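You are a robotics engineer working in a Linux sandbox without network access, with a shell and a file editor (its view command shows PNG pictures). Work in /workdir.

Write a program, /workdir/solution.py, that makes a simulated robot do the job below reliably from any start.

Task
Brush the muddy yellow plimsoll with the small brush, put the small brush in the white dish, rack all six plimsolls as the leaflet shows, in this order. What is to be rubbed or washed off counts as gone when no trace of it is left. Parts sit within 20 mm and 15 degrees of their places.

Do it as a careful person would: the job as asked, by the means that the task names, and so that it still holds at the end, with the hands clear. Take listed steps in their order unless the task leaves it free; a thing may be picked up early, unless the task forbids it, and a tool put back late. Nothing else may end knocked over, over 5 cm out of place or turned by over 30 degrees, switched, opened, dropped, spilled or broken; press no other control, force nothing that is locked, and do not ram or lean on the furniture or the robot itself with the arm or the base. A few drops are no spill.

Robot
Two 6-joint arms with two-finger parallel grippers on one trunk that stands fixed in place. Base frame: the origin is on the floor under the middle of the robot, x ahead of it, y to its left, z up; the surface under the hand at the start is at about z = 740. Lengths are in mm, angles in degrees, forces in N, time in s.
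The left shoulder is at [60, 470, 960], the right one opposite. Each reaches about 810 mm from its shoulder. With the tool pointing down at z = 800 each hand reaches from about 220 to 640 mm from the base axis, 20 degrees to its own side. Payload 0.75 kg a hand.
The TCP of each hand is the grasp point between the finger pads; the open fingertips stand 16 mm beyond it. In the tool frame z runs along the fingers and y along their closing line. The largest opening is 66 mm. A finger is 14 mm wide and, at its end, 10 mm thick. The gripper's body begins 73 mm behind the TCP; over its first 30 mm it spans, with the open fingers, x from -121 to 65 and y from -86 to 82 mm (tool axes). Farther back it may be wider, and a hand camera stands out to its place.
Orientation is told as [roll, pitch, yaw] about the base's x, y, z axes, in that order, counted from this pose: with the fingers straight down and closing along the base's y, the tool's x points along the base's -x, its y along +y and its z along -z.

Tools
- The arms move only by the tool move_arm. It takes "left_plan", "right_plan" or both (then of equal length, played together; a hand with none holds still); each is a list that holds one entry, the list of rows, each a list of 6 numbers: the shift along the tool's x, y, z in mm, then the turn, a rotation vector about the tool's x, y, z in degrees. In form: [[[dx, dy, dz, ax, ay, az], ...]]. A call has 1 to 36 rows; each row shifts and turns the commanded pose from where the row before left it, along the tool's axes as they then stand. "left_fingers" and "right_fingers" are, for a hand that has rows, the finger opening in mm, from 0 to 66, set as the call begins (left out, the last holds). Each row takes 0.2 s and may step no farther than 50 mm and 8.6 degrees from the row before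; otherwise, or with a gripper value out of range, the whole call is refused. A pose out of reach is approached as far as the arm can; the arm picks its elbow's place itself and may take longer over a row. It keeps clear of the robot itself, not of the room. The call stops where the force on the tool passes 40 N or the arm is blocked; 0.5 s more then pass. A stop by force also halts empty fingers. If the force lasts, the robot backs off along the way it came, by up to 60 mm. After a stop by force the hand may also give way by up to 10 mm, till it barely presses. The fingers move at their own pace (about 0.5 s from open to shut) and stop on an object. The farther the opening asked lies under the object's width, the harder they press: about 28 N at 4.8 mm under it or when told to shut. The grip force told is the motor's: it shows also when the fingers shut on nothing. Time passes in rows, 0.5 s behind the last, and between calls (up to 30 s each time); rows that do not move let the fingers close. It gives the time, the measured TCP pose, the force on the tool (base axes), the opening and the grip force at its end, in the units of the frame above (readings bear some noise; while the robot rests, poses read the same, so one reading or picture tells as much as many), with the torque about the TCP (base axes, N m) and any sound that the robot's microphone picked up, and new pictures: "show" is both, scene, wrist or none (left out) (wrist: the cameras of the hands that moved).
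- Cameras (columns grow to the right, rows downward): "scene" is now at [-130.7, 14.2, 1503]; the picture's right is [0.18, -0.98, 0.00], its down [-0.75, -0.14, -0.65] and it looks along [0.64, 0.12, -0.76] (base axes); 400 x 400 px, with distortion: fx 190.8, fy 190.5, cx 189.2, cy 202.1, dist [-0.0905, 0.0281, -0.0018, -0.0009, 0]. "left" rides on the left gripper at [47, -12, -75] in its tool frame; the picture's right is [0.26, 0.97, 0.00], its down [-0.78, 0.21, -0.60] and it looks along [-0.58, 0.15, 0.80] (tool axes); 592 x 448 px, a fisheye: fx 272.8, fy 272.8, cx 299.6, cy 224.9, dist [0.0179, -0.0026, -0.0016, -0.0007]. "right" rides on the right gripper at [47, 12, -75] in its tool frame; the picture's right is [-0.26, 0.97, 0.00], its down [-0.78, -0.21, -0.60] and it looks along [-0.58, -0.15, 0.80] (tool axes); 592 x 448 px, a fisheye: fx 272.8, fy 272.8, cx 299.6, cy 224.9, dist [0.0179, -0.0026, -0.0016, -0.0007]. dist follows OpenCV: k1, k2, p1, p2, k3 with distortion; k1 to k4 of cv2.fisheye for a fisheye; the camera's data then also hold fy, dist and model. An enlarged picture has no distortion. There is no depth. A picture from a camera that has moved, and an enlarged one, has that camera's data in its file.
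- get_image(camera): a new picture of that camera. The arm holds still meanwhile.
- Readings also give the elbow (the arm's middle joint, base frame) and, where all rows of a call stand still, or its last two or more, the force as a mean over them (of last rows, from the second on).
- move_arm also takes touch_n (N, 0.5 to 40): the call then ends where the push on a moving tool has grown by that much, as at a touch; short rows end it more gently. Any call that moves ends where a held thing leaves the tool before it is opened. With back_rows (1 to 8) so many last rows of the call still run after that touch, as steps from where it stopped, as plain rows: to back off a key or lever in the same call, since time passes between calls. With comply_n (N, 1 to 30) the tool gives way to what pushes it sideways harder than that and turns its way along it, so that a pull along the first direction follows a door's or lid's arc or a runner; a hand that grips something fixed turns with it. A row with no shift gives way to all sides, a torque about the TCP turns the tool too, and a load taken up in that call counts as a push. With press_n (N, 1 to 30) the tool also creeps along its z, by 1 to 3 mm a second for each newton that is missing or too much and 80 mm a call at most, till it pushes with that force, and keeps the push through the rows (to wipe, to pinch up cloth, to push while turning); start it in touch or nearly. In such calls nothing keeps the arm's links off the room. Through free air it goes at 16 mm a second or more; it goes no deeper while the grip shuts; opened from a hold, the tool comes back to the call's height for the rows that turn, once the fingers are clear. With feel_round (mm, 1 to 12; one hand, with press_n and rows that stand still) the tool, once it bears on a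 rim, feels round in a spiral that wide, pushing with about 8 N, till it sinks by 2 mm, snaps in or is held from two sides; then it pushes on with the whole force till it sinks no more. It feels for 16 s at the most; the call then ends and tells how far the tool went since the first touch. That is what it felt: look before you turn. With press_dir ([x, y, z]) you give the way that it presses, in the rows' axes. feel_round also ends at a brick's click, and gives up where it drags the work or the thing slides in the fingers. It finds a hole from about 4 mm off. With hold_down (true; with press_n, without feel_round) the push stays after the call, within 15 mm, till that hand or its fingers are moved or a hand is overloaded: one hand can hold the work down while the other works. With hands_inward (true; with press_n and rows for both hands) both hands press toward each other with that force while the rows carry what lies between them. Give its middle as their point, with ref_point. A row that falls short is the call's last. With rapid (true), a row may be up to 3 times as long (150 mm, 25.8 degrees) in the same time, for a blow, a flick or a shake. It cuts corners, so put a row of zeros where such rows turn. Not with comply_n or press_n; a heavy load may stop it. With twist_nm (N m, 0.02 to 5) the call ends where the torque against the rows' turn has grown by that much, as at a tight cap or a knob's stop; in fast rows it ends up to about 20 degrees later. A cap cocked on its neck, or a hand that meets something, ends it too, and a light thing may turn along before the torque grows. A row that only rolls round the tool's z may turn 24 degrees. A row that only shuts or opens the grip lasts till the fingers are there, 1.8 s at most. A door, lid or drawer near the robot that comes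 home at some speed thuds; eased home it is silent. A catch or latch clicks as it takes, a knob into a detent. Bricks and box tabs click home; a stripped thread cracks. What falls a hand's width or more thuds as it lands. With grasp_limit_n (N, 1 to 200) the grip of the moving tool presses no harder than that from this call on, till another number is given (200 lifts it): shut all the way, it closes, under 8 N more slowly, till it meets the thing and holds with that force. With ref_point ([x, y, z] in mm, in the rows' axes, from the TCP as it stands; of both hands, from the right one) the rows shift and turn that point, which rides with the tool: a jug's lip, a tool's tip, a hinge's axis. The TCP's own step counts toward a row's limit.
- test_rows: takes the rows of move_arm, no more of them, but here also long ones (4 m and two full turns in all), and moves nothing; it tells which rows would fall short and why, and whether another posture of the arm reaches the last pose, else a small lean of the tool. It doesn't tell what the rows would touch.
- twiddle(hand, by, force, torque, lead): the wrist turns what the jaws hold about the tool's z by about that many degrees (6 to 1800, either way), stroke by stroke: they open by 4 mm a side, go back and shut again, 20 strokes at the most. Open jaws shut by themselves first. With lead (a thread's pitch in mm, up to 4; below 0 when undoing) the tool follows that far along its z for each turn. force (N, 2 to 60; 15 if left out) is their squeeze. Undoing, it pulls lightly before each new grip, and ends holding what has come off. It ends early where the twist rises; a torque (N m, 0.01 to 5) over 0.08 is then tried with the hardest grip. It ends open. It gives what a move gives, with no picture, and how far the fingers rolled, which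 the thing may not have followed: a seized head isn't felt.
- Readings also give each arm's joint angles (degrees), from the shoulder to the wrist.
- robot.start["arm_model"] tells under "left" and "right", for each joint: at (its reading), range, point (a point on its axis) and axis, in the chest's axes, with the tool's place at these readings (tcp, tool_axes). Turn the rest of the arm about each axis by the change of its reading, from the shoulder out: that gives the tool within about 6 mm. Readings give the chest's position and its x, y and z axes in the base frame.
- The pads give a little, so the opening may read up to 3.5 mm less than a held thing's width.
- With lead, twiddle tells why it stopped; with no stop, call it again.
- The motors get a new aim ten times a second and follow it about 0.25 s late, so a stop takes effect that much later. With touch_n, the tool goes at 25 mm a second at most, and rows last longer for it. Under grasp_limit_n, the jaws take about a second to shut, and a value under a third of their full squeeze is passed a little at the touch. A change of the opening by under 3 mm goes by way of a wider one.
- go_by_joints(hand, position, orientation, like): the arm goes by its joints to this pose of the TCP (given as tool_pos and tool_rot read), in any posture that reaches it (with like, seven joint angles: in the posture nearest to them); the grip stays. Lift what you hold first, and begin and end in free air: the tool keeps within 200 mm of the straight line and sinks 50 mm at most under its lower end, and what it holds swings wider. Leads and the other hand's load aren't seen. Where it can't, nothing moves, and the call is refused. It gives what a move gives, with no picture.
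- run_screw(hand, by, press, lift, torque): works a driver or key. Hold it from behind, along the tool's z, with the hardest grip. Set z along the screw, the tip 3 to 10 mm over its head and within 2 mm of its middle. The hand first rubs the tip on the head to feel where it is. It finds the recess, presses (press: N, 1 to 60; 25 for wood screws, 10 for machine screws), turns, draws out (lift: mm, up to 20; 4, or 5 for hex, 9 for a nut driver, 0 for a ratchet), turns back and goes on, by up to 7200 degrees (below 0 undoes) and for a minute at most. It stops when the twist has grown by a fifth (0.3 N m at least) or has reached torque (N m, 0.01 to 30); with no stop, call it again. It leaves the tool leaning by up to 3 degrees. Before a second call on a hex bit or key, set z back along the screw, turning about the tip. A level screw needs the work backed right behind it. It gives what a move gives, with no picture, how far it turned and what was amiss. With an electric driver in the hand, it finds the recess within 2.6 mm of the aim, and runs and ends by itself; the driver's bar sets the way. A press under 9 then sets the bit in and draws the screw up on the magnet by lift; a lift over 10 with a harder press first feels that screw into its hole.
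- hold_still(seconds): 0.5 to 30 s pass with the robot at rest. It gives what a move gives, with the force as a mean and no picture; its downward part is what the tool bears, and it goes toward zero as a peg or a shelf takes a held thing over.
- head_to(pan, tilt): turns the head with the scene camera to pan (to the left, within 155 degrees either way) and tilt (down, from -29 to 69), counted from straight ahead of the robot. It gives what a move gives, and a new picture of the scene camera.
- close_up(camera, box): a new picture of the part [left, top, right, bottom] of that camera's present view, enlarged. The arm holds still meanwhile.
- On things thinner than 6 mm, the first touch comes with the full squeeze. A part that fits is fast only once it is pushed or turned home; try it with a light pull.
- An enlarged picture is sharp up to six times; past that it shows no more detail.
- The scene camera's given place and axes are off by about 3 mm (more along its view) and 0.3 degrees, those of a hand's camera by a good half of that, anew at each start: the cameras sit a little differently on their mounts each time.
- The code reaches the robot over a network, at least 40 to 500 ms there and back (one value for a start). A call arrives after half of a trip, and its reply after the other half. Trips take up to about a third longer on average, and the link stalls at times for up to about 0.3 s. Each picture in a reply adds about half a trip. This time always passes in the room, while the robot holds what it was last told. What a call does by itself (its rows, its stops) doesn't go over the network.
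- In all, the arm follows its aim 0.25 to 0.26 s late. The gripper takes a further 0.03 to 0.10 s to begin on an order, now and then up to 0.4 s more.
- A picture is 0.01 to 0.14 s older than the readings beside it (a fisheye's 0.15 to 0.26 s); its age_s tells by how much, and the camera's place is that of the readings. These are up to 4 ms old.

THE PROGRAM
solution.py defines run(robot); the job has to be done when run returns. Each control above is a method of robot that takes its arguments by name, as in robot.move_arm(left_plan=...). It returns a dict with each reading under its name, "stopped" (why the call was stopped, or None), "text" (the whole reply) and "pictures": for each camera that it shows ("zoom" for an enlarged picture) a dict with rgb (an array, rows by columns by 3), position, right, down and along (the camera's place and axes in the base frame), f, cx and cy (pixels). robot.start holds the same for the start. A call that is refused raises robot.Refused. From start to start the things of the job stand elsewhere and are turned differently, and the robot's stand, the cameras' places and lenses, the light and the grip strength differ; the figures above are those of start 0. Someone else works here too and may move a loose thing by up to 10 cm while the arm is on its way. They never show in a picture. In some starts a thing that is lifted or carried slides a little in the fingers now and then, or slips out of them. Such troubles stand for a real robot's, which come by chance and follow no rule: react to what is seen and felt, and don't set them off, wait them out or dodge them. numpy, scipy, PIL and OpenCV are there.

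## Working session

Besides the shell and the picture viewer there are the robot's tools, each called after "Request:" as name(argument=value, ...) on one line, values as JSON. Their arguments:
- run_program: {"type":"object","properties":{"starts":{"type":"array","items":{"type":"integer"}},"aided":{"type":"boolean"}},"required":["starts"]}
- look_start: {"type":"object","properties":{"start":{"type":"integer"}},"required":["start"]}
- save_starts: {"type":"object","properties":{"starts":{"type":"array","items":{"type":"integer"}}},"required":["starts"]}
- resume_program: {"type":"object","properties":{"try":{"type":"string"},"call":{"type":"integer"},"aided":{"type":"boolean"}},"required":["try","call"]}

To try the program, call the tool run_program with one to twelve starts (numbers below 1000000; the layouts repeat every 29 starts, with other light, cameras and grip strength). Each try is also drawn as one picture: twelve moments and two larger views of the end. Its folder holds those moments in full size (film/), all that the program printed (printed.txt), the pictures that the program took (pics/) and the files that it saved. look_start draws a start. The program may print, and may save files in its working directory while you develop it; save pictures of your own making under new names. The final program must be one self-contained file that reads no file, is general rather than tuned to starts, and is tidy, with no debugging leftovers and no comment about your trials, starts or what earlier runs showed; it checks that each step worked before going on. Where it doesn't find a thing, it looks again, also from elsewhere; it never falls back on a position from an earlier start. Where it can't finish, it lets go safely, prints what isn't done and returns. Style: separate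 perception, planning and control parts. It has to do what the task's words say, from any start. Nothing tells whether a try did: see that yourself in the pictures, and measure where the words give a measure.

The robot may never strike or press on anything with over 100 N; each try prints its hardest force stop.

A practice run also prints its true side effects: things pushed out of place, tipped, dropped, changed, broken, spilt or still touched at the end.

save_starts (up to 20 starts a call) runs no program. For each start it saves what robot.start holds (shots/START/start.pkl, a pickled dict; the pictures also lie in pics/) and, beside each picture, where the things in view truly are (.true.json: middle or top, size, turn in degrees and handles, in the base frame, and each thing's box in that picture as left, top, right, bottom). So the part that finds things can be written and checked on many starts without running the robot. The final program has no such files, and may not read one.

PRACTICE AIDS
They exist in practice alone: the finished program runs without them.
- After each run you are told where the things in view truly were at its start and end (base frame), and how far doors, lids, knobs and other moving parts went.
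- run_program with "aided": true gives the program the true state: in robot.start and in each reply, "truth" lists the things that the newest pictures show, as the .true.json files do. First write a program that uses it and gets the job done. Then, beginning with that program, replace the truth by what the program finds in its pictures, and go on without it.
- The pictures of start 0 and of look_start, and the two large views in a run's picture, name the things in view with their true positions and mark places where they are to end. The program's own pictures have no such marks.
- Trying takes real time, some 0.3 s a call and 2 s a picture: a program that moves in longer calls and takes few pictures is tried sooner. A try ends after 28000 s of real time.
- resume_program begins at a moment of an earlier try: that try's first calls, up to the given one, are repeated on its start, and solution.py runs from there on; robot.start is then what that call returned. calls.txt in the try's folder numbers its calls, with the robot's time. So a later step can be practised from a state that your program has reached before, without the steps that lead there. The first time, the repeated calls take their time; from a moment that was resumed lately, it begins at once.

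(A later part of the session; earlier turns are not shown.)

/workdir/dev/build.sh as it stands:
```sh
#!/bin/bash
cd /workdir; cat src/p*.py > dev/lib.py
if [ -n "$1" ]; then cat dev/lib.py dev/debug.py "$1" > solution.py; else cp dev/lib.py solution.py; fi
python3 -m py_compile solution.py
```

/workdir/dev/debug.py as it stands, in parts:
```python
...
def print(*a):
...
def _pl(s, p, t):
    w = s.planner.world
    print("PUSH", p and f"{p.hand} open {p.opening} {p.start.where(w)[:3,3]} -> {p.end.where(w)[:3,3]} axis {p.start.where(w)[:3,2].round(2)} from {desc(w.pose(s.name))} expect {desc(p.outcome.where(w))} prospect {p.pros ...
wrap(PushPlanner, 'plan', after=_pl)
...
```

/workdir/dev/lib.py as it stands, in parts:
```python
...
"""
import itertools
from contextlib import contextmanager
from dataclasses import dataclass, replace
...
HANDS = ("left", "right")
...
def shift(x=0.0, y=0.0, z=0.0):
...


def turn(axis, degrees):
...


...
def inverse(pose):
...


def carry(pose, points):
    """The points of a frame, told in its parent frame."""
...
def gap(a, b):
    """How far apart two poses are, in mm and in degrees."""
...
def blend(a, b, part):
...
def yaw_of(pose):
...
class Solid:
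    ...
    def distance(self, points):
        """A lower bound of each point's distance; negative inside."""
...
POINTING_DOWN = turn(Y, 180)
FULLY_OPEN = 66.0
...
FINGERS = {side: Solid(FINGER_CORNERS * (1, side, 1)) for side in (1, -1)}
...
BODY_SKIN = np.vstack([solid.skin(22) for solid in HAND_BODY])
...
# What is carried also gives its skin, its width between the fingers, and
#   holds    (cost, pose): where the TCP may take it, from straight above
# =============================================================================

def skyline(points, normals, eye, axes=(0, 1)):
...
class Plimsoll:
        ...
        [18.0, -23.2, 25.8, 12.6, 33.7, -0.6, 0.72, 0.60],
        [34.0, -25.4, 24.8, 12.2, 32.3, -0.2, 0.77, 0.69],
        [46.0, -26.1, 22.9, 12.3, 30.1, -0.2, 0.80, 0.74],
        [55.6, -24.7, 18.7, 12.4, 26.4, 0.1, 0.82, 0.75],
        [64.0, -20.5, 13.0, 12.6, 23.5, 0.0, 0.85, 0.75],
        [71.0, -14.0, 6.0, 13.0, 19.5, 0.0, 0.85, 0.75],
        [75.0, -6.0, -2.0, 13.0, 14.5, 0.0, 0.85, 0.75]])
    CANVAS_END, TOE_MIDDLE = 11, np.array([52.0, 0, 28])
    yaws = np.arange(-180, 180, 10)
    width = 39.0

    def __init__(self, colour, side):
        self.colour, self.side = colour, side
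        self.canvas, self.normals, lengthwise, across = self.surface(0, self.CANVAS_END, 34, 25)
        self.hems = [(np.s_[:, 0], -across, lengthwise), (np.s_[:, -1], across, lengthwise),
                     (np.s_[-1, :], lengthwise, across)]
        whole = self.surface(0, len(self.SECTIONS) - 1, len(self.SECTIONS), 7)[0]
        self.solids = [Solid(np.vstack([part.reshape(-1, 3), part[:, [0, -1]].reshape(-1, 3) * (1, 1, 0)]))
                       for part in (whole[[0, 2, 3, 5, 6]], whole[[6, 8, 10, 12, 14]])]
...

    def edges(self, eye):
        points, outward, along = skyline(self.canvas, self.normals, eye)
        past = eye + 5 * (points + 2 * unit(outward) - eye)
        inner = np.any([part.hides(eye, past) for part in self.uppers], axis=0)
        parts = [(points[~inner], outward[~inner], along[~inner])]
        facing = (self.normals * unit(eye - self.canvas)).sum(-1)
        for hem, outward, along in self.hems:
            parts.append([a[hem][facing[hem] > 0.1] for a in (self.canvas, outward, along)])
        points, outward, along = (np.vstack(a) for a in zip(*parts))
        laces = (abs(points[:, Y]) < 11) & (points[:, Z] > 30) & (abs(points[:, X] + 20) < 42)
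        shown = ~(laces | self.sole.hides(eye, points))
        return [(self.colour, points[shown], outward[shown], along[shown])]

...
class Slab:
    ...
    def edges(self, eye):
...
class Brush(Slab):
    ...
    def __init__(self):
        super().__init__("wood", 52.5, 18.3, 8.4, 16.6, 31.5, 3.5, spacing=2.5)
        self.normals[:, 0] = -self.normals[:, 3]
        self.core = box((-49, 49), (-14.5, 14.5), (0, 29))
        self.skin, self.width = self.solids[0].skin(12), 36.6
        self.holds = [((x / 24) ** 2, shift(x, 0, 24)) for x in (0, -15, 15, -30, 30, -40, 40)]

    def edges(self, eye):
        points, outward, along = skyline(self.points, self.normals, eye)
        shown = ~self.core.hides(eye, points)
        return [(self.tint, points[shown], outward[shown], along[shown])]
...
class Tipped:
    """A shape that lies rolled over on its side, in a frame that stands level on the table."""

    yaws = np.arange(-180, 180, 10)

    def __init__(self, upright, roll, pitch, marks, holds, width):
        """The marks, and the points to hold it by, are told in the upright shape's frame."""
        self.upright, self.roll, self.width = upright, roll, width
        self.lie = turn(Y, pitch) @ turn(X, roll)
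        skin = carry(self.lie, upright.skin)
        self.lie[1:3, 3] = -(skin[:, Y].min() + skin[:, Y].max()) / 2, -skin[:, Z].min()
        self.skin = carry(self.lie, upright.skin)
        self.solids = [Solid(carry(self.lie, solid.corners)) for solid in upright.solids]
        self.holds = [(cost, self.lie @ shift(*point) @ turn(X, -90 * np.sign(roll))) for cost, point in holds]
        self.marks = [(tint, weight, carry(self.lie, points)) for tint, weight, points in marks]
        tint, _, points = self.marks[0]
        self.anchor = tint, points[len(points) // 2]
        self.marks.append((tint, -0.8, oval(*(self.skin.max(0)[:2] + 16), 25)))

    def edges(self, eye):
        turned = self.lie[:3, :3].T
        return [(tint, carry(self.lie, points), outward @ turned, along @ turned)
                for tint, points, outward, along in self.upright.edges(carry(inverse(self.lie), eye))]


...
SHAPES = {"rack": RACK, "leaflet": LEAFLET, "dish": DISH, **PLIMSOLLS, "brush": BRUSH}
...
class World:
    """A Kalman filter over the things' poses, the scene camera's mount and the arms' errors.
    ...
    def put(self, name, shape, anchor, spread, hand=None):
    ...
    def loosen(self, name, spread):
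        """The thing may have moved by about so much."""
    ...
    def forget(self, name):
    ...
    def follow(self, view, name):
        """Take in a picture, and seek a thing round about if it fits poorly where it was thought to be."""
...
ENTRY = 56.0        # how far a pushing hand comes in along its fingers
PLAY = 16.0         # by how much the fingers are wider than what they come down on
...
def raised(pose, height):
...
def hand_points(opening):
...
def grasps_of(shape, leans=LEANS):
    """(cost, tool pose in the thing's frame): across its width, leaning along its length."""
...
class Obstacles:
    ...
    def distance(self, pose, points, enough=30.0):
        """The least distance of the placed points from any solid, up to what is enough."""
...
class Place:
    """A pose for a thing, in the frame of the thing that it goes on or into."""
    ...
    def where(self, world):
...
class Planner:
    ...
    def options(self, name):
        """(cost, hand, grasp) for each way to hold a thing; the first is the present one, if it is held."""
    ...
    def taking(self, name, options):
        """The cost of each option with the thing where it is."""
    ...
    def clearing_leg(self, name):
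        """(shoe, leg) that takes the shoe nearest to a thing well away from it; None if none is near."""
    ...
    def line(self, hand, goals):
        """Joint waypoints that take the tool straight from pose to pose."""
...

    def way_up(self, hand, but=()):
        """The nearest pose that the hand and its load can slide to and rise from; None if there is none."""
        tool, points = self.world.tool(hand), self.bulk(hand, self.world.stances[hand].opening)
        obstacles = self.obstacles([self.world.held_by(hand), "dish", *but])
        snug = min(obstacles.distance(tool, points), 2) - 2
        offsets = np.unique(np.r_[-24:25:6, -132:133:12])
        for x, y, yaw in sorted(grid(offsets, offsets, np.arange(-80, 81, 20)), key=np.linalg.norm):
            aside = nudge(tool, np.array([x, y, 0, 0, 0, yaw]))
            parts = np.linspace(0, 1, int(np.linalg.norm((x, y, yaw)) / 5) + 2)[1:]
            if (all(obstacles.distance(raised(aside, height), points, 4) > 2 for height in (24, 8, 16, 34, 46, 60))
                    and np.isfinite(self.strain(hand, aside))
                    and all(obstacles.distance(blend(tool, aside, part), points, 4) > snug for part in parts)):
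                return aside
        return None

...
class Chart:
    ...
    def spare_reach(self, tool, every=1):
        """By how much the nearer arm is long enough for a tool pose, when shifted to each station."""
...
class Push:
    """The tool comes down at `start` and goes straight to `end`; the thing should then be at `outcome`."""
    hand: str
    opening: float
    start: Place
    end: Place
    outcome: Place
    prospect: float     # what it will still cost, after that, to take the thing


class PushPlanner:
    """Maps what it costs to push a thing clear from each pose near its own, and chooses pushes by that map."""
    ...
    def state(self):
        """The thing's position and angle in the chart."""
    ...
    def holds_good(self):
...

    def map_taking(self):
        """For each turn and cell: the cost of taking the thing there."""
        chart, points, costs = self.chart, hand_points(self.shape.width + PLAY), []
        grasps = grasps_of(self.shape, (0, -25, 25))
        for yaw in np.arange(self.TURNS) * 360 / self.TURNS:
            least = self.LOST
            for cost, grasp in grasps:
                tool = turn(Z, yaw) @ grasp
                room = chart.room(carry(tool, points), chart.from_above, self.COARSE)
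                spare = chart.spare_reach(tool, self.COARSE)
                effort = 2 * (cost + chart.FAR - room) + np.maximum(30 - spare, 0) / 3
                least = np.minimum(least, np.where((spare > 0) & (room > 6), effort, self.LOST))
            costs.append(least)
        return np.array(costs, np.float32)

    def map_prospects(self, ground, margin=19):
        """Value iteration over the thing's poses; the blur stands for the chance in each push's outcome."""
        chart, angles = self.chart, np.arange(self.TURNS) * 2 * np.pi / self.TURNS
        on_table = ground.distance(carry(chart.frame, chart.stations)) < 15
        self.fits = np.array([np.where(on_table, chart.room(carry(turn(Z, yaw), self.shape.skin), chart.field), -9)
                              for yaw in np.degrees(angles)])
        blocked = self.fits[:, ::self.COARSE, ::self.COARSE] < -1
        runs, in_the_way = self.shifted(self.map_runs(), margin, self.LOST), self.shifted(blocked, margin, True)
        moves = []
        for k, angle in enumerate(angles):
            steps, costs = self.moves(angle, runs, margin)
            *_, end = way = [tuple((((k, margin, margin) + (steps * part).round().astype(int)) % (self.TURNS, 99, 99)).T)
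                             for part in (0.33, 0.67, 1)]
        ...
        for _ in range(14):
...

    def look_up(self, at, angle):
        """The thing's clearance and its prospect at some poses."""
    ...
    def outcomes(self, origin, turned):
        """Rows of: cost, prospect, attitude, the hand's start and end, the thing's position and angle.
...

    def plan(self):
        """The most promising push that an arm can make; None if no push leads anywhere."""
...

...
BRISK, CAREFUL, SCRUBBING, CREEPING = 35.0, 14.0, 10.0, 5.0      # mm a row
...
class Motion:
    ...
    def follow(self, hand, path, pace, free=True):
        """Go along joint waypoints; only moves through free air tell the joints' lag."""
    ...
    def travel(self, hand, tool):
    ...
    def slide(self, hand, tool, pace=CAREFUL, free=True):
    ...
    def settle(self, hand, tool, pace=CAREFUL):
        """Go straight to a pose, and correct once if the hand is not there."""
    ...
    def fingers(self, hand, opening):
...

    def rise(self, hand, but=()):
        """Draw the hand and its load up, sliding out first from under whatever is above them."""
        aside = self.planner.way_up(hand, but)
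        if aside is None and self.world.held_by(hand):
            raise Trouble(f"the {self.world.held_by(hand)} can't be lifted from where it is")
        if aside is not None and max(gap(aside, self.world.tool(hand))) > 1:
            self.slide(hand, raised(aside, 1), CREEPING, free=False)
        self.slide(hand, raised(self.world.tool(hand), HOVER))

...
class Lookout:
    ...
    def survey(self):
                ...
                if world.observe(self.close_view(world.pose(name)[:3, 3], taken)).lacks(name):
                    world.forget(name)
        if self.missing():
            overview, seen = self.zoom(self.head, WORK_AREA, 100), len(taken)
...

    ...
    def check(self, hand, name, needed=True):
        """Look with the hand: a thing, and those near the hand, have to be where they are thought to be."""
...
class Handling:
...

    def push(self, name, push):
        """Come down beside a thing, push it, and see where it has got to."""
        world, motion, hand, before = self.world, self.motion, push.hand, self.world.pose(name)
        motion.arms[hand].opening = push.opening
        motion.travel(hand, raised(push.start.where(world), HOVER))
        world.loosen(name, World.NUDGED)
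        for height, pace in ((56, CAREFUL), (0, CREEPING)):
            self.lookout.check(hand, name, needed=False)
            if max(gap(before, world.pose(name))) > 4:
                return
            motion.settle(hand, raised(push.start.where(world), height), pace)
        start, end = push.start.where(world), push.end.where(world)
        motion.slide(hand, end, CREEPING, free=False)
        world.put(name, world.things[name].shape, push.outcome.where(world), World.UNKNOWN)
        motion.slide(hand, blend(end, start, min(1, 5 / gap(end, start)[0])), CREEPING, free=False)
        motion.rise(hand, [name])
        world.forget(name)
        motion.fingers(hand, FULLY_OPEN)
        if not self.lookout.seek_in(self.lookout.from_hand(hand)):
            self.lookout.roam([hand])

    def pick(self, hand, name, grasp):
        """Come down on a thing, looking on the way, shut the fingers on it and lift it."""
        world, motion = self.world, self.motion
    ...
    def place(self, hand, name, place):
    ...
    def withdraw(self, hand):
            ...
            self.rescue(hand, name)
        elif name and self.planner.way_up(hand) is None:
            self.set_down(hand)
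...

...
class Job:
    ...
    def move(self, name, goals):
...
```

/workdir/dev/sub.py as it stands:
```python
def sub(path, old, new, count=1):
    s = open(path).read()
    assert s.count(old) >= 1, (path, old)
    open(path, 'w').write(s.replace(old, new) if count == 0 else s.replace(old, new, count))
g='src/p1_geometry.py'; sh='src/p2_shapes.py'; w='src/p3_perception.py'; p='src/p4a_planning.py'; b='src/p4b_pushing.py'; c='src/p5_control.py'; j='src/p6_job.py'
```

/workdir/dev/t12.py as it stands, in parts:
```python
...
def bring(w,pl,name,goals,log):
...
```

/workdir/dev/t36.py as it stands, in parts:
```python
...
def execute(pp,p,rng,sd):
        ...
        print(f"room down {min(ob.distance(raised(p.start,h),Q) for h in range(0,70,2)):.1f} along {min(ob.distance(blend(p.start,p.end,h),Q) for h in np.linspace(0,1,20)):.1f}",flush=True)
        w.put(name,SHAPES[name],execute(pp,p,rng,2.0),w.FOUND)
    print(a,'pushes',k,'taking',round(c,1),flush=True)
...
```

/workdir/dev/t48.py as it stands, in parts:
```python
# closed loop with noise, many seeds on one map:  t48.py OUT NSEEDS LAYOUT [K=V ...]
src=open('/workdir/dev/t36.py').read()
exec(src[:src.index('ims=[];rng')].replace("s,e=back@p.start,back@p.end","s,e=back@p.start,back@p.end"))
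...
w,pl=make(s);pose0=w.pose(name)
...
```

View /workdir/dev/m2.png

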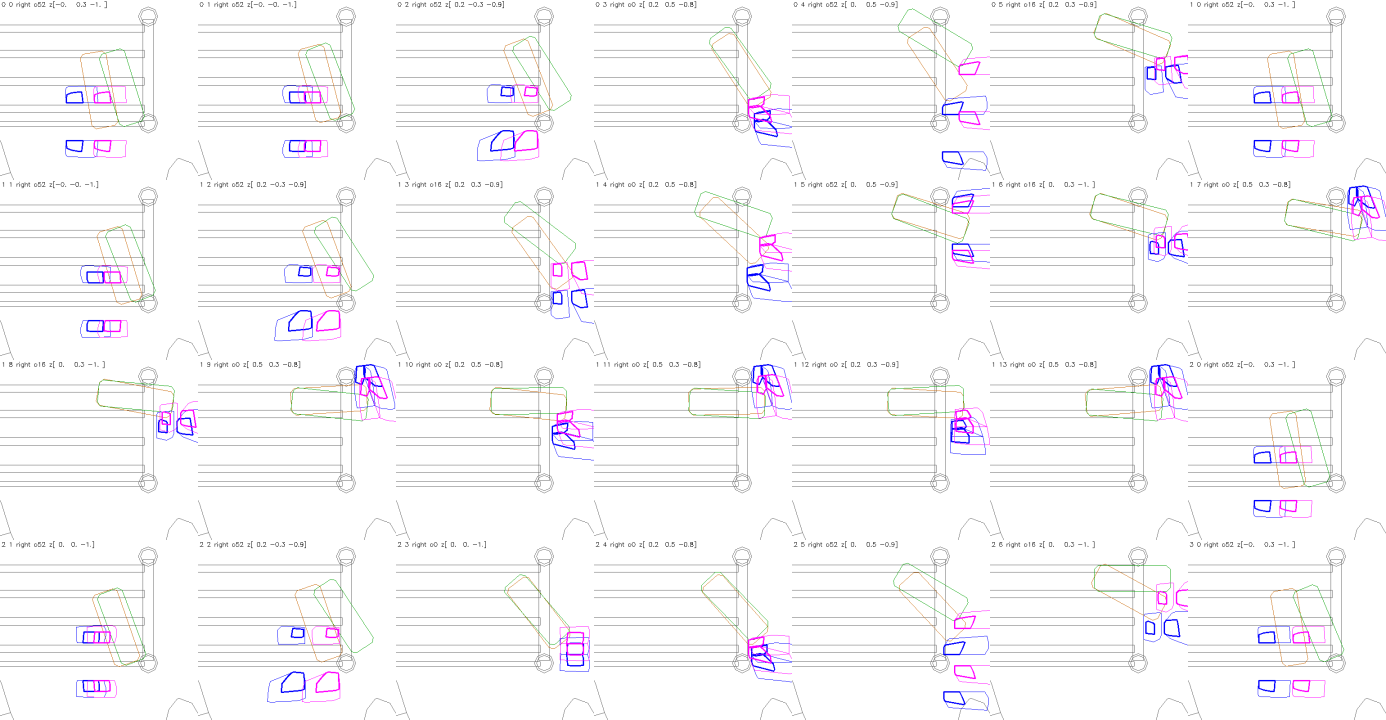

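```bash
cd /workdir && cat > /tmp/ed.py <<'EOF'
exec(open('/workdir/dev/sub.py').read())
# shapes
sub(sh,"""#   holds    (cost, pose): where the TCP may take it, from straight above
""","""#   holds    (cost, pose): where the TCP may take it, from straight above
#   pinches  tool poses that get hold of just an end of it, enough to drag it
""")
sub(sh,"""    yaws = np.arange(-180, 180, 10)
    width = 39.0
""","""    yaws = np.arange(-180, 180, 10)
    width, pinches = 39.0, ()
""")
sub(sh,"""for x in (0, -15, 15, -30, 30, -40, 40)]
""","""for x in (0, -15, 15, -30, 30, -40, 40)]
        self.pinches = [turn(Z, end) @ shift(x, 0, 25) @ turn(Y, lean) @ turn(Z, flip) @ POINTING_DOWN
                        for end in (0, 180) for x, lean, flip in ((49, 25, 0), (53, 30, 0), (56, 45, 0), (46, 15, 180),
                                                                  (49, 30, 180), (52, 45, 180))]
""")
sub(sh,'''stands level on the table."""

    yaws = np.arange(-180, 180, 10)
''','''stands level on the table."""

    yaws, pinches = np.arange(-180, 180, 10), ()
''')
EOF
python3 /tmp/ed.py; ./dev/build.sh; cat > dev/t50.py <<'EOF'
exec(open('/workdir/dev/harness.py').read())
pad=np.array([(x,0,z) for x in range(-26,30) for z in range(-30,17) if FINGERS[1].distance(np.array([x,1,z]))<=0.01],float)
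for flip in (0,180):
  for lean in (15,30,40,45,50):
    for z in (22,25):
        g=shift(0,0,z)@turn(Y,lean)@turn(Z,flip)@POINTING_DOWN
        P=carry(g,pad)
        print(flip,lean,z,'x for 14 overlap',round(52.5-14-P[(P[:,2]>18)&(P[:,2]<30)][:,0].min()),'tip z',round(P[:,2].min()),'body',round(carry(g,BODY_SKIN)[:,2].min()),'reach at 43',round(P[(P[:,2]>41.5)][:,0].min(initial=99)-P[(P[:,2]>18)&(P[:,2]<30)][:,0].min()))
EOF
OMP_NUM_THREADS=1 python3 dev/t50.py
```

```text
0 15 22 x for 14 overlap 53 tip z 6 body 54 reach at 43 -1
0 15 25 x for 14 overlap 53 tip z 9 body 57 reach at 43 -1
0 30 22 x for 14 overlap 53 tip z 6 body 19 reach at 43 5
0 30 25 x for 14 overlap 54 tip z 9 body 22 reach at 43 5
0 40 22 x for 14 overlap 55 tip z 7 body -5 reach at 43 9
0 40 25 x for 14 overlap 56 tip z 10 body -2 reach at 43 10
0 45 22 x for 14 overlap 56 tip z 8 body -17 reach at 43 12
0 45 25 x for 14 overlap 57 tip z 11 body -14 reach at 43 11
0 50 22 x for 14 overlap 57 tip z 9 body -28 reach at 43 15
0 50 25 x for 14 overlap 57 tip z 12 body -25 reach at 43 13
180 15 22 x for 14 overlap 47 tip z 4 body 71 reach at 43 -1
180 15 25 x for 14 overlap 47 tip z 7 body 74 reach at 43 -1
180 30 22 x for 14 overlap 48 tip z 3 body 48 reach at 43 5
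180 30 25 x for 14 overlap 48 tip z 6 body 51 reach at 43 4
180 40 22 x for 14 overlap 49 tip z 3 body 32 reach at 43 9
180 40 25 x for 14 overlap 50 tip z 6 body 35 reach at 43 9
180 45 22 x for 14 overlap 49 tip z 4 body 23 reach at 43 11
180 45 25 x for 14 overlap 51 tip z 7 body 26 reach at 43 11
180 50 22 x for 14 overlap 51 tip z 4 body 15 reach at 43 15
180 50 25 x for 14 overlap 53 tip z 7 body 18 reach at 43 15
```

```bash
cd /workdir && cat > /tmp/ed.py <<'EOF'
exec(open('/workdir/dev/sub.py').read())
s=open(sh).read()
a=s.index("        self.pinches = [turn(Z, end)"); e=s.index("    def edges(self, eye):",a)
s=s[:a]+'''        self.pinches = [turn(Z, end) @ shift(x, 0, 25) @ turn(Y, lean) @ turn(Z, flip) @ POINTING_DOWN
                        for x, lean, flip in ((54, 30, 0), (48, 30, 180), (52, 48, 180)) for end in (0, 180)]

'''+s[e:]
open(sh,'w').write(s)
s=open(b).read()
a=s.index("    def map_taking(self):"); e=s.index("    def map_prospects(self")
s=s[:a]+'''    def map_taking(self):
        """For each turn and cell: the cost of taking the thing there, or of first pulling it out by an end."""
        chart, points, costs = self.chart, hand_points(self.shape.width + PLAY), []
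        grasps = [(cost, grasp, chart.from_above) for cost, grasp in grasps_of(self.shape, (0, -25, 25))]
        grasps += [(8, pinch, chart.field) for pinch in self.shape.pinches]
        for yaw in np.arange(self.TURNS) * 360 / self.TURNS:
            least = self.LOST
            for cost, grasp, field in grasps:
                tool = turn(Z, yaw) @ grasp
                room, spare = chart.room(carry(tool, points), field, self.COARSE), chart.spare_reach(tool, self.COARSE)
                effort = 2 * (cost + chart.FAR - room) + np.maximum(30 - spare, 0) / 3
                least = np.minimum(least, np.where((spare > 0) & (room > 5), effort, self.LOST))
            costs.append(least)
        return np.array(costs, np.float32)

'''+s[e:]
a=s.index("    def plan(self):")
s=s[:a]+'''    def pulls(self):
        """Ways to pinch an end of the thing and draw it along its length; first those with the most room."""
        world, opening, pulls = self.planner.world, self.shape.width + PLAY, []
        pose, obstacles, points = world.pose(self.name), self.planner.obstacles([self.name]), hand_points(opening)
        for pinch, length in itertools.product(self.shape.pinches, (20, 35, 50)):
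            way = [pose @ shift(x=np.sign(pinch[X, 3]) * far) for far in np.arange(0, length + 1, 5)]
            tools = [spot @ pinch for spot in way] + [pose @ pinch @ shift(z=-back) for back in (15, 30, ENTRY)]
            room = min(obstacles.distance(tool, points, 8) for tool in tools)
            if room > 0.5 and all(obstacles.distance(spot, self.shape.skin, 4) > -1 for spot in way):
                end = inverse(self.chart.frame) @ way[-1]
                prospect = self.look_up(end[:2, 3:].T @ (1, 1j), np.radians([yaw_of(end)]))[1][0]
                poses = [inverse(self.chart.frame) @ place for place in (pose @ pinch, way[-1] @ pinch)] + [end]
                pulls.append((self.cost(room + 2, length) + prospect - 8, prospect, opening, poses, True))
        return sorted(pulls, key=lambda pull: pull[0])

    def pushes(self):
        """The most promising pushes, in the same form: total cost, prospect, opening, poses, whether it pinches."""
        rows = self.outcomes(*self.state())
        for cost, prospect, attitude, start, end, at, angle in rows[np.argsort(rows[:, :2].real.sum(1))][:6000]:
            tool, opening = self.attitudes[int(attitude.real)]
            poses = [shift(point.real, point.imag) @ pose
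                     for point, pose in ((start, tool), (end, tool), (at, turn(Z, np.degrees(angle.real))))]
            yield (cost + prospect).real, prospect.real, opening, poses, False

    def plan(self):
        """The most promising push or pull that an arm can make; None if none leads anywhere."""
        world = self.planner.world
        for _, prospect, opening, poses, pinch in heapq.merge(self.pulls(), self.pushes(), key=lambda move: move[0]):
            places = [Place("rack", self.origin @ pose) for pose in poses]
            strain, hand = min((sum(self.planner.strain(hand, place.where(world)) for place in places[:2]), hand)
                               for hand in HANDS)
            if np.isfinite(strain) and prospect < self.LOST - 20:
                return Push(hand, opening, pinch, *places, prospect)
        return None
'''
s=s.replace('''    """The tool comes down at `start` and goes straight to `end`; the thing should then be at `outcome`."""
    hand: str
    opening: float
''','''    """The tool comes in to `start` and goes straight to `end`; the thing should then be at `outcome`."""
    hand: str
    opening: float
    pinch: bool         # whether the fingers hold an end of the thing on the way
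''')
open(b,'w').write(s)
s=open(c).read()
a=s.index("    def push(self, name, push):"); e=s.index("        world.forget(name)\n        motion.fingers(hand, FULLY_OPEN)")
s=s[:a]+'''    def push(self, name, push):
        """Come in beside a thing or on its end, push or pull it, and see where it has got to."""
        world, motion, hand, before = self.world, self.motion, push.hand, self.world.pose(name)
        motion.arms[hand].opening, back = push.opening, shift(z=-ENTRY)
        motion.travel(hand, raised(push.start.where(world) @ back, 20))
        world.loosen(name, World.NUDGED)
        for stage, pace in ((back, CAREFUL), (np.eye(4), CREEPING)):
            self.lookout.check(hand, name, needed=False)
            if max(gap(before, world.pose(name))) > 4:
                return
            motion.settle(hand, push.start.where(world) @ stage, pace)
        start, end = push.start.where(world), push.end.where(world)
        if push.pinch:
            motion.fingers(hand, 0)
        motion.slide(hand, end, CREEPING, free=False)
        world.put(name, world.things[name].shape, push.outcome.where(world), World.UNKNOWN)
        if push.pinch:
            motion.fingers(hand, push.opening)
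        else:
            end = blend(end, start, min(1, 5 / gap(end, start)[0]))
            motion.slide(hand, end, CREEPING, free=False)
        motion.follow(hand, self.planner.line(hand, [end @ back, raised(end @ back, 20)]), CAREFUL, free=False)
'''+s[e:]
open(c,'w').write(s)
sub(c,'''        if aside is not None and max(gap(aside, self.world.tool(hand))) > 1:
''','''        if aside is None:
            self.slide(hand, self.world.tool(hand) @ shift(z=-ENTRY), free=False)
        elif max(gap(aside, self.world.tool(hand))) > 1:
''')
sub(c,"def rise(self, hand, but=()):","def rise(self, hand):")
sub(c,"self.planner.way_up(hand, but)","self.planner.way_up(hand)")
sub(p,"def way_up(self, hand, but=()):","def way_up(self, hand):")
sub(p,'"dish", *but])','"dish"])')
sub(g,"import itertools\n","import heapq\nimport itertools\n")
sub('dev/t48.py',"w.put(name,SHAPES[name],execute(pp,p,rng,2.0),w.FOUND)","w.put(name,SHAPES[name],p.outcome if P.pinch else execute(pp,p,rng,2.0),w.FOUND);tr[-1]+='P'*P.pinch")
sub('dev/t36.py',"w.put(name,SHAPES[name],execute(pp,p,rng,2.0),w.FOUND)","w.put(name,SHAPES[name],p.outcome if P.pinch else execute(pp,p,rng,2.0),w.FOUND)")
sub('dev/debug.py','f"{p.hand} open {p.opening} ','f"{p.hand} {\'PINCH\' if p.pinch else \'open\'} {p.opening} ')
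EOF
python3 /tmp/ed.py; ./dev/build.sh; (OMP_NUM_THREADS=1 python3 dev/t48.py m 8 3 > /tmp/a.txt 2>&1 &  OMP_NUM_THREADS=1 python3 dev/t48.py m2 8 8 > /tmp/b.txt 2>&1; wait); cat /tmp/a.txt /tmp/b.txt
```

```text
map time 43
3 0 pushes 3 taking 2.0 115>78 74>41 32>12
3 1 pushes 4 taking 1.1 116>80 81>50 59>32 28>9P
3 2 pushes 4 taking 0.5 114>78 86>49 45>19 19>5P
3 3 pushes 4 taking 0.6 113>82 84>53 57>33 36>5P
3 4 pushes 4 taking 0.8 114>77 75>46 40>18 33>7P
3 5 pushes 4 taking 0.5 112>76 77>46 42>18 19>4P
3 6 pushes 4 taking 0.5 117>80 82>51 42>19 18>5P
3 7 pushes 4 taking 0.5 115>78 82>47 42>20 23>5P
map time 44
8 0 pushes 6 taking 0.9 125>105 115>107 111>76 67>48 87>38 64>6P
8 1 pushes 5 taking 0.5 126>105 112>105 110>72 64>29 46>6P
8 2 pushes 9 taking inf 126>109 109>98 109>66 72>73 70>53 95>64 79>96 106>92 138>125 211>None
8 3 pushes 7 taking 0.5 123>102 102>69 76>80 77>67 90>48 52>26 30>6P
8 4 pushes 8 taking 0.6 121>102 118>112 111>74 80>81 81>82 91>91 92>48 37>4P
8 5 pushes 10 taking 0.6 123>107 125>129 122>112 112>73 87>89 98>98 91>93 97>99 98>78 37>3P
8 6 pushes 5 taking 1.2 128>108 116>111 114>71 67>53 29>6P
8 7 pushes 13 taking inf 126>109 111>103 108>71 80>81 84>86 84>85 84>69 113>107 112>102 119>116 148>147 165>165 193>200 198>None
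```

```bash
cd /workdir && cat dev/t12.py; cat dev/e3.py; cat dev/e2.py; cat dev/e1.py; cat dev/log.sh
```

```text
exec(open('/workdir/dev/harness.py').read())
M='left yellow plimsoll'
def d(q): return f"({q[0,3]:.0f},{q[1,3]:.0f},{q[2,3]-740:.0f},{yaw_of(q):.0f})"
def room(w,pl,name,log):
    for k in range(6):
        t0=time.time()
        c=pl.taking(name,pl.options(name)).min()
        if c<5: return
        p=PushPlanner(pl,name).plan()
        log.append(f'PUSH({name},{c:.1f},{time.time()-t0:.0f}s)')
        if not p: return
        w.put(name,SHAPES[name],p.outcome,w.FOUND)
def bring(w,pl,name,goals,log):
    for k in range(4):
        room(w,pl,name,log)
        t0=time.time()
        g=goals()
        if not g: log.append('NOGOAL');return
        leg=pl.next_leg(name,g)
        q=leg.place.where(w);br=leg.place.contact is not None
        log.append(f"{''.join(x[0] for x in name.split())}:{leg.hand[0]}{leg.cost:.1f}"+('' if leg.final else "@"+d(q))+(f'[{time.time()-t0:.0f}s]' if time.time()-t0>3 else '')+(f' x{leg.grasp[0,3]:.0f} c{leg.place.contact:.0f} b{yaw_of(leg.place.pose):.0f} n{len(g)}' if br else ''))
        if not np.isfinite(leg.cost): log.append('FAIL');return
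        if br: return leg
        w.put(name,SHAPES[name],q,w.FOUND)
        if leg.final: return leg
    log.append('FAIL')
import builtins;_p=print
def print(*a,**k): pass
for s in map(int,sys.argv[1:]):
    w,pl=make(s);log=[]
    room(w,pl,'brush',log)
    t0=time.time();stop=pl.brushing_stop(M)
    log.append(f"{d(w.pose(M))}STOP{d(stop.where(w)) if stop else '-'}[{time.time()-t0:.0f}s]")
    if stop: bring(w,pl,M,lambda:[stop],log)
    leg=bring(w,pl,'brush',lambda:pl.brushing_places(M),log)
    if leg: w.put('brush',BRUSH,inverse(leg.grasp),w.IN_HAND,leg.hand)
    bring(w,pl,'brush',lambda:[Place('dish',flat(0,0,DISH_FLOOR,a)) for a in (0,180)],log)
    for n,sh in sorted(PLIMSOLLS.items(),key=lambda i:(COLOURS.index(i[1].colour),gap(w.pose('rack')@RACK.place_of(i[1]),w.pose(i[0]))[0])): bring(w,pl,n,lambda:[Place('rack',RACK.place_of(sh))],log)
    _p(s,*log,flush=True)
def run(robot):
    job = Job(Spy(robot))
    job.persist(job.take_stock, 1) and job.persist(partial(job.make_room, "brush"), 3)
def resumed(robot):
    robot = Spy(robot)
    r = robot.move_arm(left_plan=[[STILL]], right_plan=[[STILL]], show='both')
    robot.start = r
    return robot
def run(robot):
    robot = resumed(robot); job = Job(robot)
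    for n in TIPPED: job.world.last_seen[n] = np.array([350., 0, 740])
    job.brushing.clean_looks = 2
    job.persist(job.take_stock, 4)
def truth(robot, job):
    r = robot.move_arm(left_plan=[[STILL]], show='scene'); job.motion.note(r)
    for t in r.get('truth', []):
        if t.get('tilt'): print('TRUTH', t)
def tip(job, name, side):
    pl, world = job.planner, job.world
    shape, options = world.things[name].shape, pl.options(name)
    rolled = turn(X, -side * 58)
    rolled = raised(rolled, 18 - carry(rolled, shape.skin)[:, Z].min())
    sweep = (0, 0, 0), rolled[Y, :3] * side * DRAW
    places = [replace(place, pose=place.pose @ rolled, sweep=sweep) for place in pl.free_places(name, on_rack=False, middle=world.pose(name)[Y, 3])]
    leg = pl.straight_leg(name, options, pl.taking(name, options), places)
    print('TIP', name, leg.hand, leg.cost, desc(leg.place.where(world)))
    job.take(name, leg)
    job.handling.roll_up(leg.hand, name, leg.place)
def run(robot):
    robot = Spy(robot); job = Job(robot)
    job.persist(job.take_stock)
    for name, side in (('brush', 1), ('left red plimsoll', 1), ('right red plimsoll', 1)):
        try: tip(job, name, side)
        except Trouble as t: print('trouble', t)
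        for h in HANDS: job.handling.withdraw(h); job.motion.park(h)
        truth(robot, job)
        job.persist(job.take_stock, 3)
        truth(robot, job)
#!/bin/bash
for d in /workdir/runs/$1*; do echo "== $d"; f=$d/log.txt; [ -f $f ] || f=$d/printed.txt; grep -vE "^  (#|obs|   miss|search [0-9]+ scene)|^\.?$|^STOCK" $f | cut -c1-${2:-200}; done
```

```bash
cd /workdir && python3 - <<'EOF'
exec(open('/workdir/dev/sub.py').read())
s=open('dev/t12.py').read()
a=s.index("def room(");e=s.index("def bring(")
s=s[:a]+'''def room(w,pl,name,log):
    pp=None
    for k in range(10):
        c=pl.taking(name,pl.options(name)).min()
        if c<5: return
        pp=pp if pp and pp.holds_good() else PushPlanner(pl,name);p=pp.plan()
        cl=None if p and p.prospect<50 else pl.clearing_leg(name)
        if cl: pp=None;w.put(cl[0],SHAPES[cl[0]],cl[1].place.where(w),w.FOUND);log.append('CLEAR');continue
        log.append(f"{'PULL' if p and p.pinch else 'PUSH'}({''.join(x[0] for x in name.split())},{c:.0f})")
        if not p: return
        w.put(name,SHAPES[name],p.outcome.where(w),w.FOUND)
'''+s[e:]
s=s.replace("if not np.isfinite(leg.cost): log.append('FAIL');return\n","").replace("        q=leg.place","        if not leg.hand: log.append('FAIL');return\n        q=leg.place").replace("                if br: return leg","        if br: return leg")
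open('dev/t12.py','w').write(s)
EOF
./dev/build.sh dev/e3.py; cp dev/lib.py /tmp/lib_t12.py; (OMP_NUM_THREADS=1 nohup python3 dev/t12.py $(seq 0 28) > /tmp/t12.txt 2>&1 &) ; sleep 20; cat /tmp/t12.txt
```

```text
(no output)
```

Request:
run_program(starts=[32,61,66,37], aided=true)

```text
start 32: the program ran to its end; ended at 833 s after 201 calls; force stops 0; side effects: none; picture: runs/034_start32/film.png
truly, at the start (base frame, mm): small brush middle [483.0, 56.0, 756.0], turned 13.0 degrees; muddy yellow plimsoll middle [305.0, 187.0, 763.0], turned -178.0 degrees; dish top [535.0, -214.0, 744.0], turned -93.0 degrees; left red plimsoll middle [300.0, -115.0, 763.0], turned 8.0 degrees; right red plimsoll middle [299.0, 451.0, 763.0], turned 165.0 degrees; right yellow plimsoll middle [277.0, 281.0, 763.0], turned -171.0 degrees; left blue plimsoll middle [307.0, 31.0, 763.0], turned -170.0 degrees; right blue plimsoll middle [319.0, 598.0, 763.0], turned 12.0 degrees; white dish middle [535.0, -214.0, 748.0], turned -93.0 degrees; plimsoll leaflet middle [737.0, 177.0, 873.0], turned -88.0 degrees
truly, at the end (base frame, mm): small brush middle [483.0, 56.0, 756.0], turned 13.0 degrees; muddy yellow plimsoll middle [305.0, 187.0, 763.0], turned -178.0 degrees; dish top [535.0, -214.0, 744.0], turned -93.0 degrees; left red plimsoll middle [300.0, -115.0, 763.0], turned 8.0 degrees; right red plimsoll middle [299.0, 451.0, 763.0], turned 165.0 degrees; right yellow plimsoll middle [277.0, 281.0, 763.0], turned -171.0 degrees; left blue plimsoll middle [358.0, -51.0, 778.0], turned 102.0 degrees; right blue plimsoll middle [319.0, 598.0, 763.0], turned 12.0 degrees

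start 61: the program ran to its end; ended at 271 s after 76 calls; force stops 0; side effects: none; picture: runs/034_start61/film.png
truly, at the start (base frame, mm): small brush middle [483.0, 56.0, 756.0], turned 13.0 degrees; muddy yellow plimsoll middle [305.0, 187.0, 763.0], turned -178.0 degrees; dish top [535.0, -214.0, 744.0], turned -93.0 degrees; left red plimsoll middle [300.0, -115.0, 763.0], turned 8.0 degrees; right red plimsoll middle [299.0, 451.0, 763.0], turned 165.0 degrees; right yellow plimsoll middle [277.0, 281.0, 763.0], turned -171.0 degrees; left blue plimsoll middle [307.0, 32.0, 763.0], turned -170.0 degrees; right blue plimsoll middle [319.0, 598.0, 763.0], turned 12.0 degrees; white dish middle [535.0, -214.0, 748.0], turned -93.0 degrees
truly, at the end (base frame, mm): small brush middle [523.0, 0.0, 756.0], turned 78.0 degrees; muddy yellow plimsoll middle [305.0, 187.0, 763.0], turned -178.0 degrees; dish top [535.0, -214.0, 744.0], turned -93.0 degrees; left red plimsoll middle [300.0, -115.0, 763.0], turned 8.0 degrees; right red plimsoll middle [299.0, 451.0, 763.0], turned 165.0 degrees; right yellow plimsoll middle [277.0, 281.0, 763.0], turned -171.0 degrees; left blue plimsoll middle [321.0, -193.0, 763.0], turned -179.0 degrees; right blue plimsoll middle [319.0, 598.0, 763.0], turned 12.0 degrees; white dish middle [535.0, -214.0, 748.0], turned -93.0 degrees; plimsoll leaflet middle [737.0, 178.0, 873.0], turned -88.0 degrees

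start 66: the program ran to its end; ended at 468 s after 135 calls; force stops 0; side effects: none; picture: runs/034_start66/film.png
truly, at the start (base frame, mm): small brush middle [554.0, -137.0, 756.0], turned 9.0 degrees; muddy yellow plimsoll middle [422.0, 4.0, 763.0], turned -165.0 degrees; dish top [622.0, -379.0, 744.0], turned -108.0 degrees; left red plimsoll middle [385.0, -263.0, 763.0], turned 15.0 degrees; right red plimsoll middle [400.0, 260.0, 763.0], turned 165.0 degrees; right yellow plimsoll middle [414.0, 119.0, 763.0], turned 178.0 degrees; left blue plimsoll middle [402.0, -139.0, 763.0], turned 170.0 degrees; right blue plimsoll middle [427.0, 431.0, 763.0], turned -5.0 degrees; white dish middle [622.0, -379.0, 748.0], turned -108.0 degrees
truly, at the end (base frame, mm): small brush middle [499.0, -133.0, 756.0], turned 1.0 degrees; muddy yellow plimsoll middle [422.0, 4.0, 763.0], turned -165.0 degrees; dish top [622.0, -379.0, 744.0], turned -108.0 degrees; left red plimsoll middle [385.0, -263.0, 763.0], turned 15.0 degrees; right red plimsoll middle [400.0, 260.0, 763.0], turned 165.0 degrees; right yellow plimsoll middle [414.0, 119.0, 763.0], turned 178.0 degrees; left blue plimsoll middle [400.0, -344.0, 763.0], turned -157.0 degrees; right blue plimsoll middle [427.0, 431.0, 763.0], turned -5.0 degrees; white dish middle [622.0, -379.0, 748.0], turned -108.0 degrees

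start 37: the program ran to its end; ended at 660 s after 207 calls; force stops 0; side effects: none; picture: runs/034_start37/film.png
truly, at the start (base frame, mm): small brush middle [554.0, -137.0, 756.0], turned 9.0 degrees; muddy yellow plimsoll middle [422.0, 4.0, 763.0], turned -165.0 degrees; dish top [622.0, -379.0, 744.0], turned -108.0 degrees; left red plimsoll middle [385.0, -263.0, 763.0], turned 15.0 degrees; right red plimsoll middle [400.0, 260.0, 763.0], turned 165.0 degrees; right yellow plimsoll middle [414.0, 119.0, 763.0], turned 178.0 degrees; left blue plimsoll middle [402.0, -139.0, 763.0], turned 170.0 degrees; right blue plimsoll middle [427.0, 431.0, 763.0], turned -5.0 degrees; white dish middle [622.0, -379.0, 748.0], turned -108.0 degrees
truly, at the end (base frame, mm): small brush middle [595.0, -232.0, 756.0], turned 73.0 degrees; muddy yellow plimsoll middle [422.0, 4.0, 763.0], turned -165.0 degrees; dish top [622.0, -379.0, 744.0], turned -108.0 degrees; left red plimsoll middle [385.0, -263.0, 763.0], turned 15.0 degrees; right red plimsoll middle [400.0, 260.0, 763.0], turned 165.0 degrees; right yellow plimsoll middle [414.0, 119.0, 763.0], turned 178.0 degrees; left blue plimsoll middle [401.0, -365.0, 763.0], turned 180.0 degrees; right blue plimsoll middle [427.0, 431.0, 763.0], turned -5.0 degrees; white dish middle [622.0, -379.0, 748.0], turned -108.0 degrees
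```

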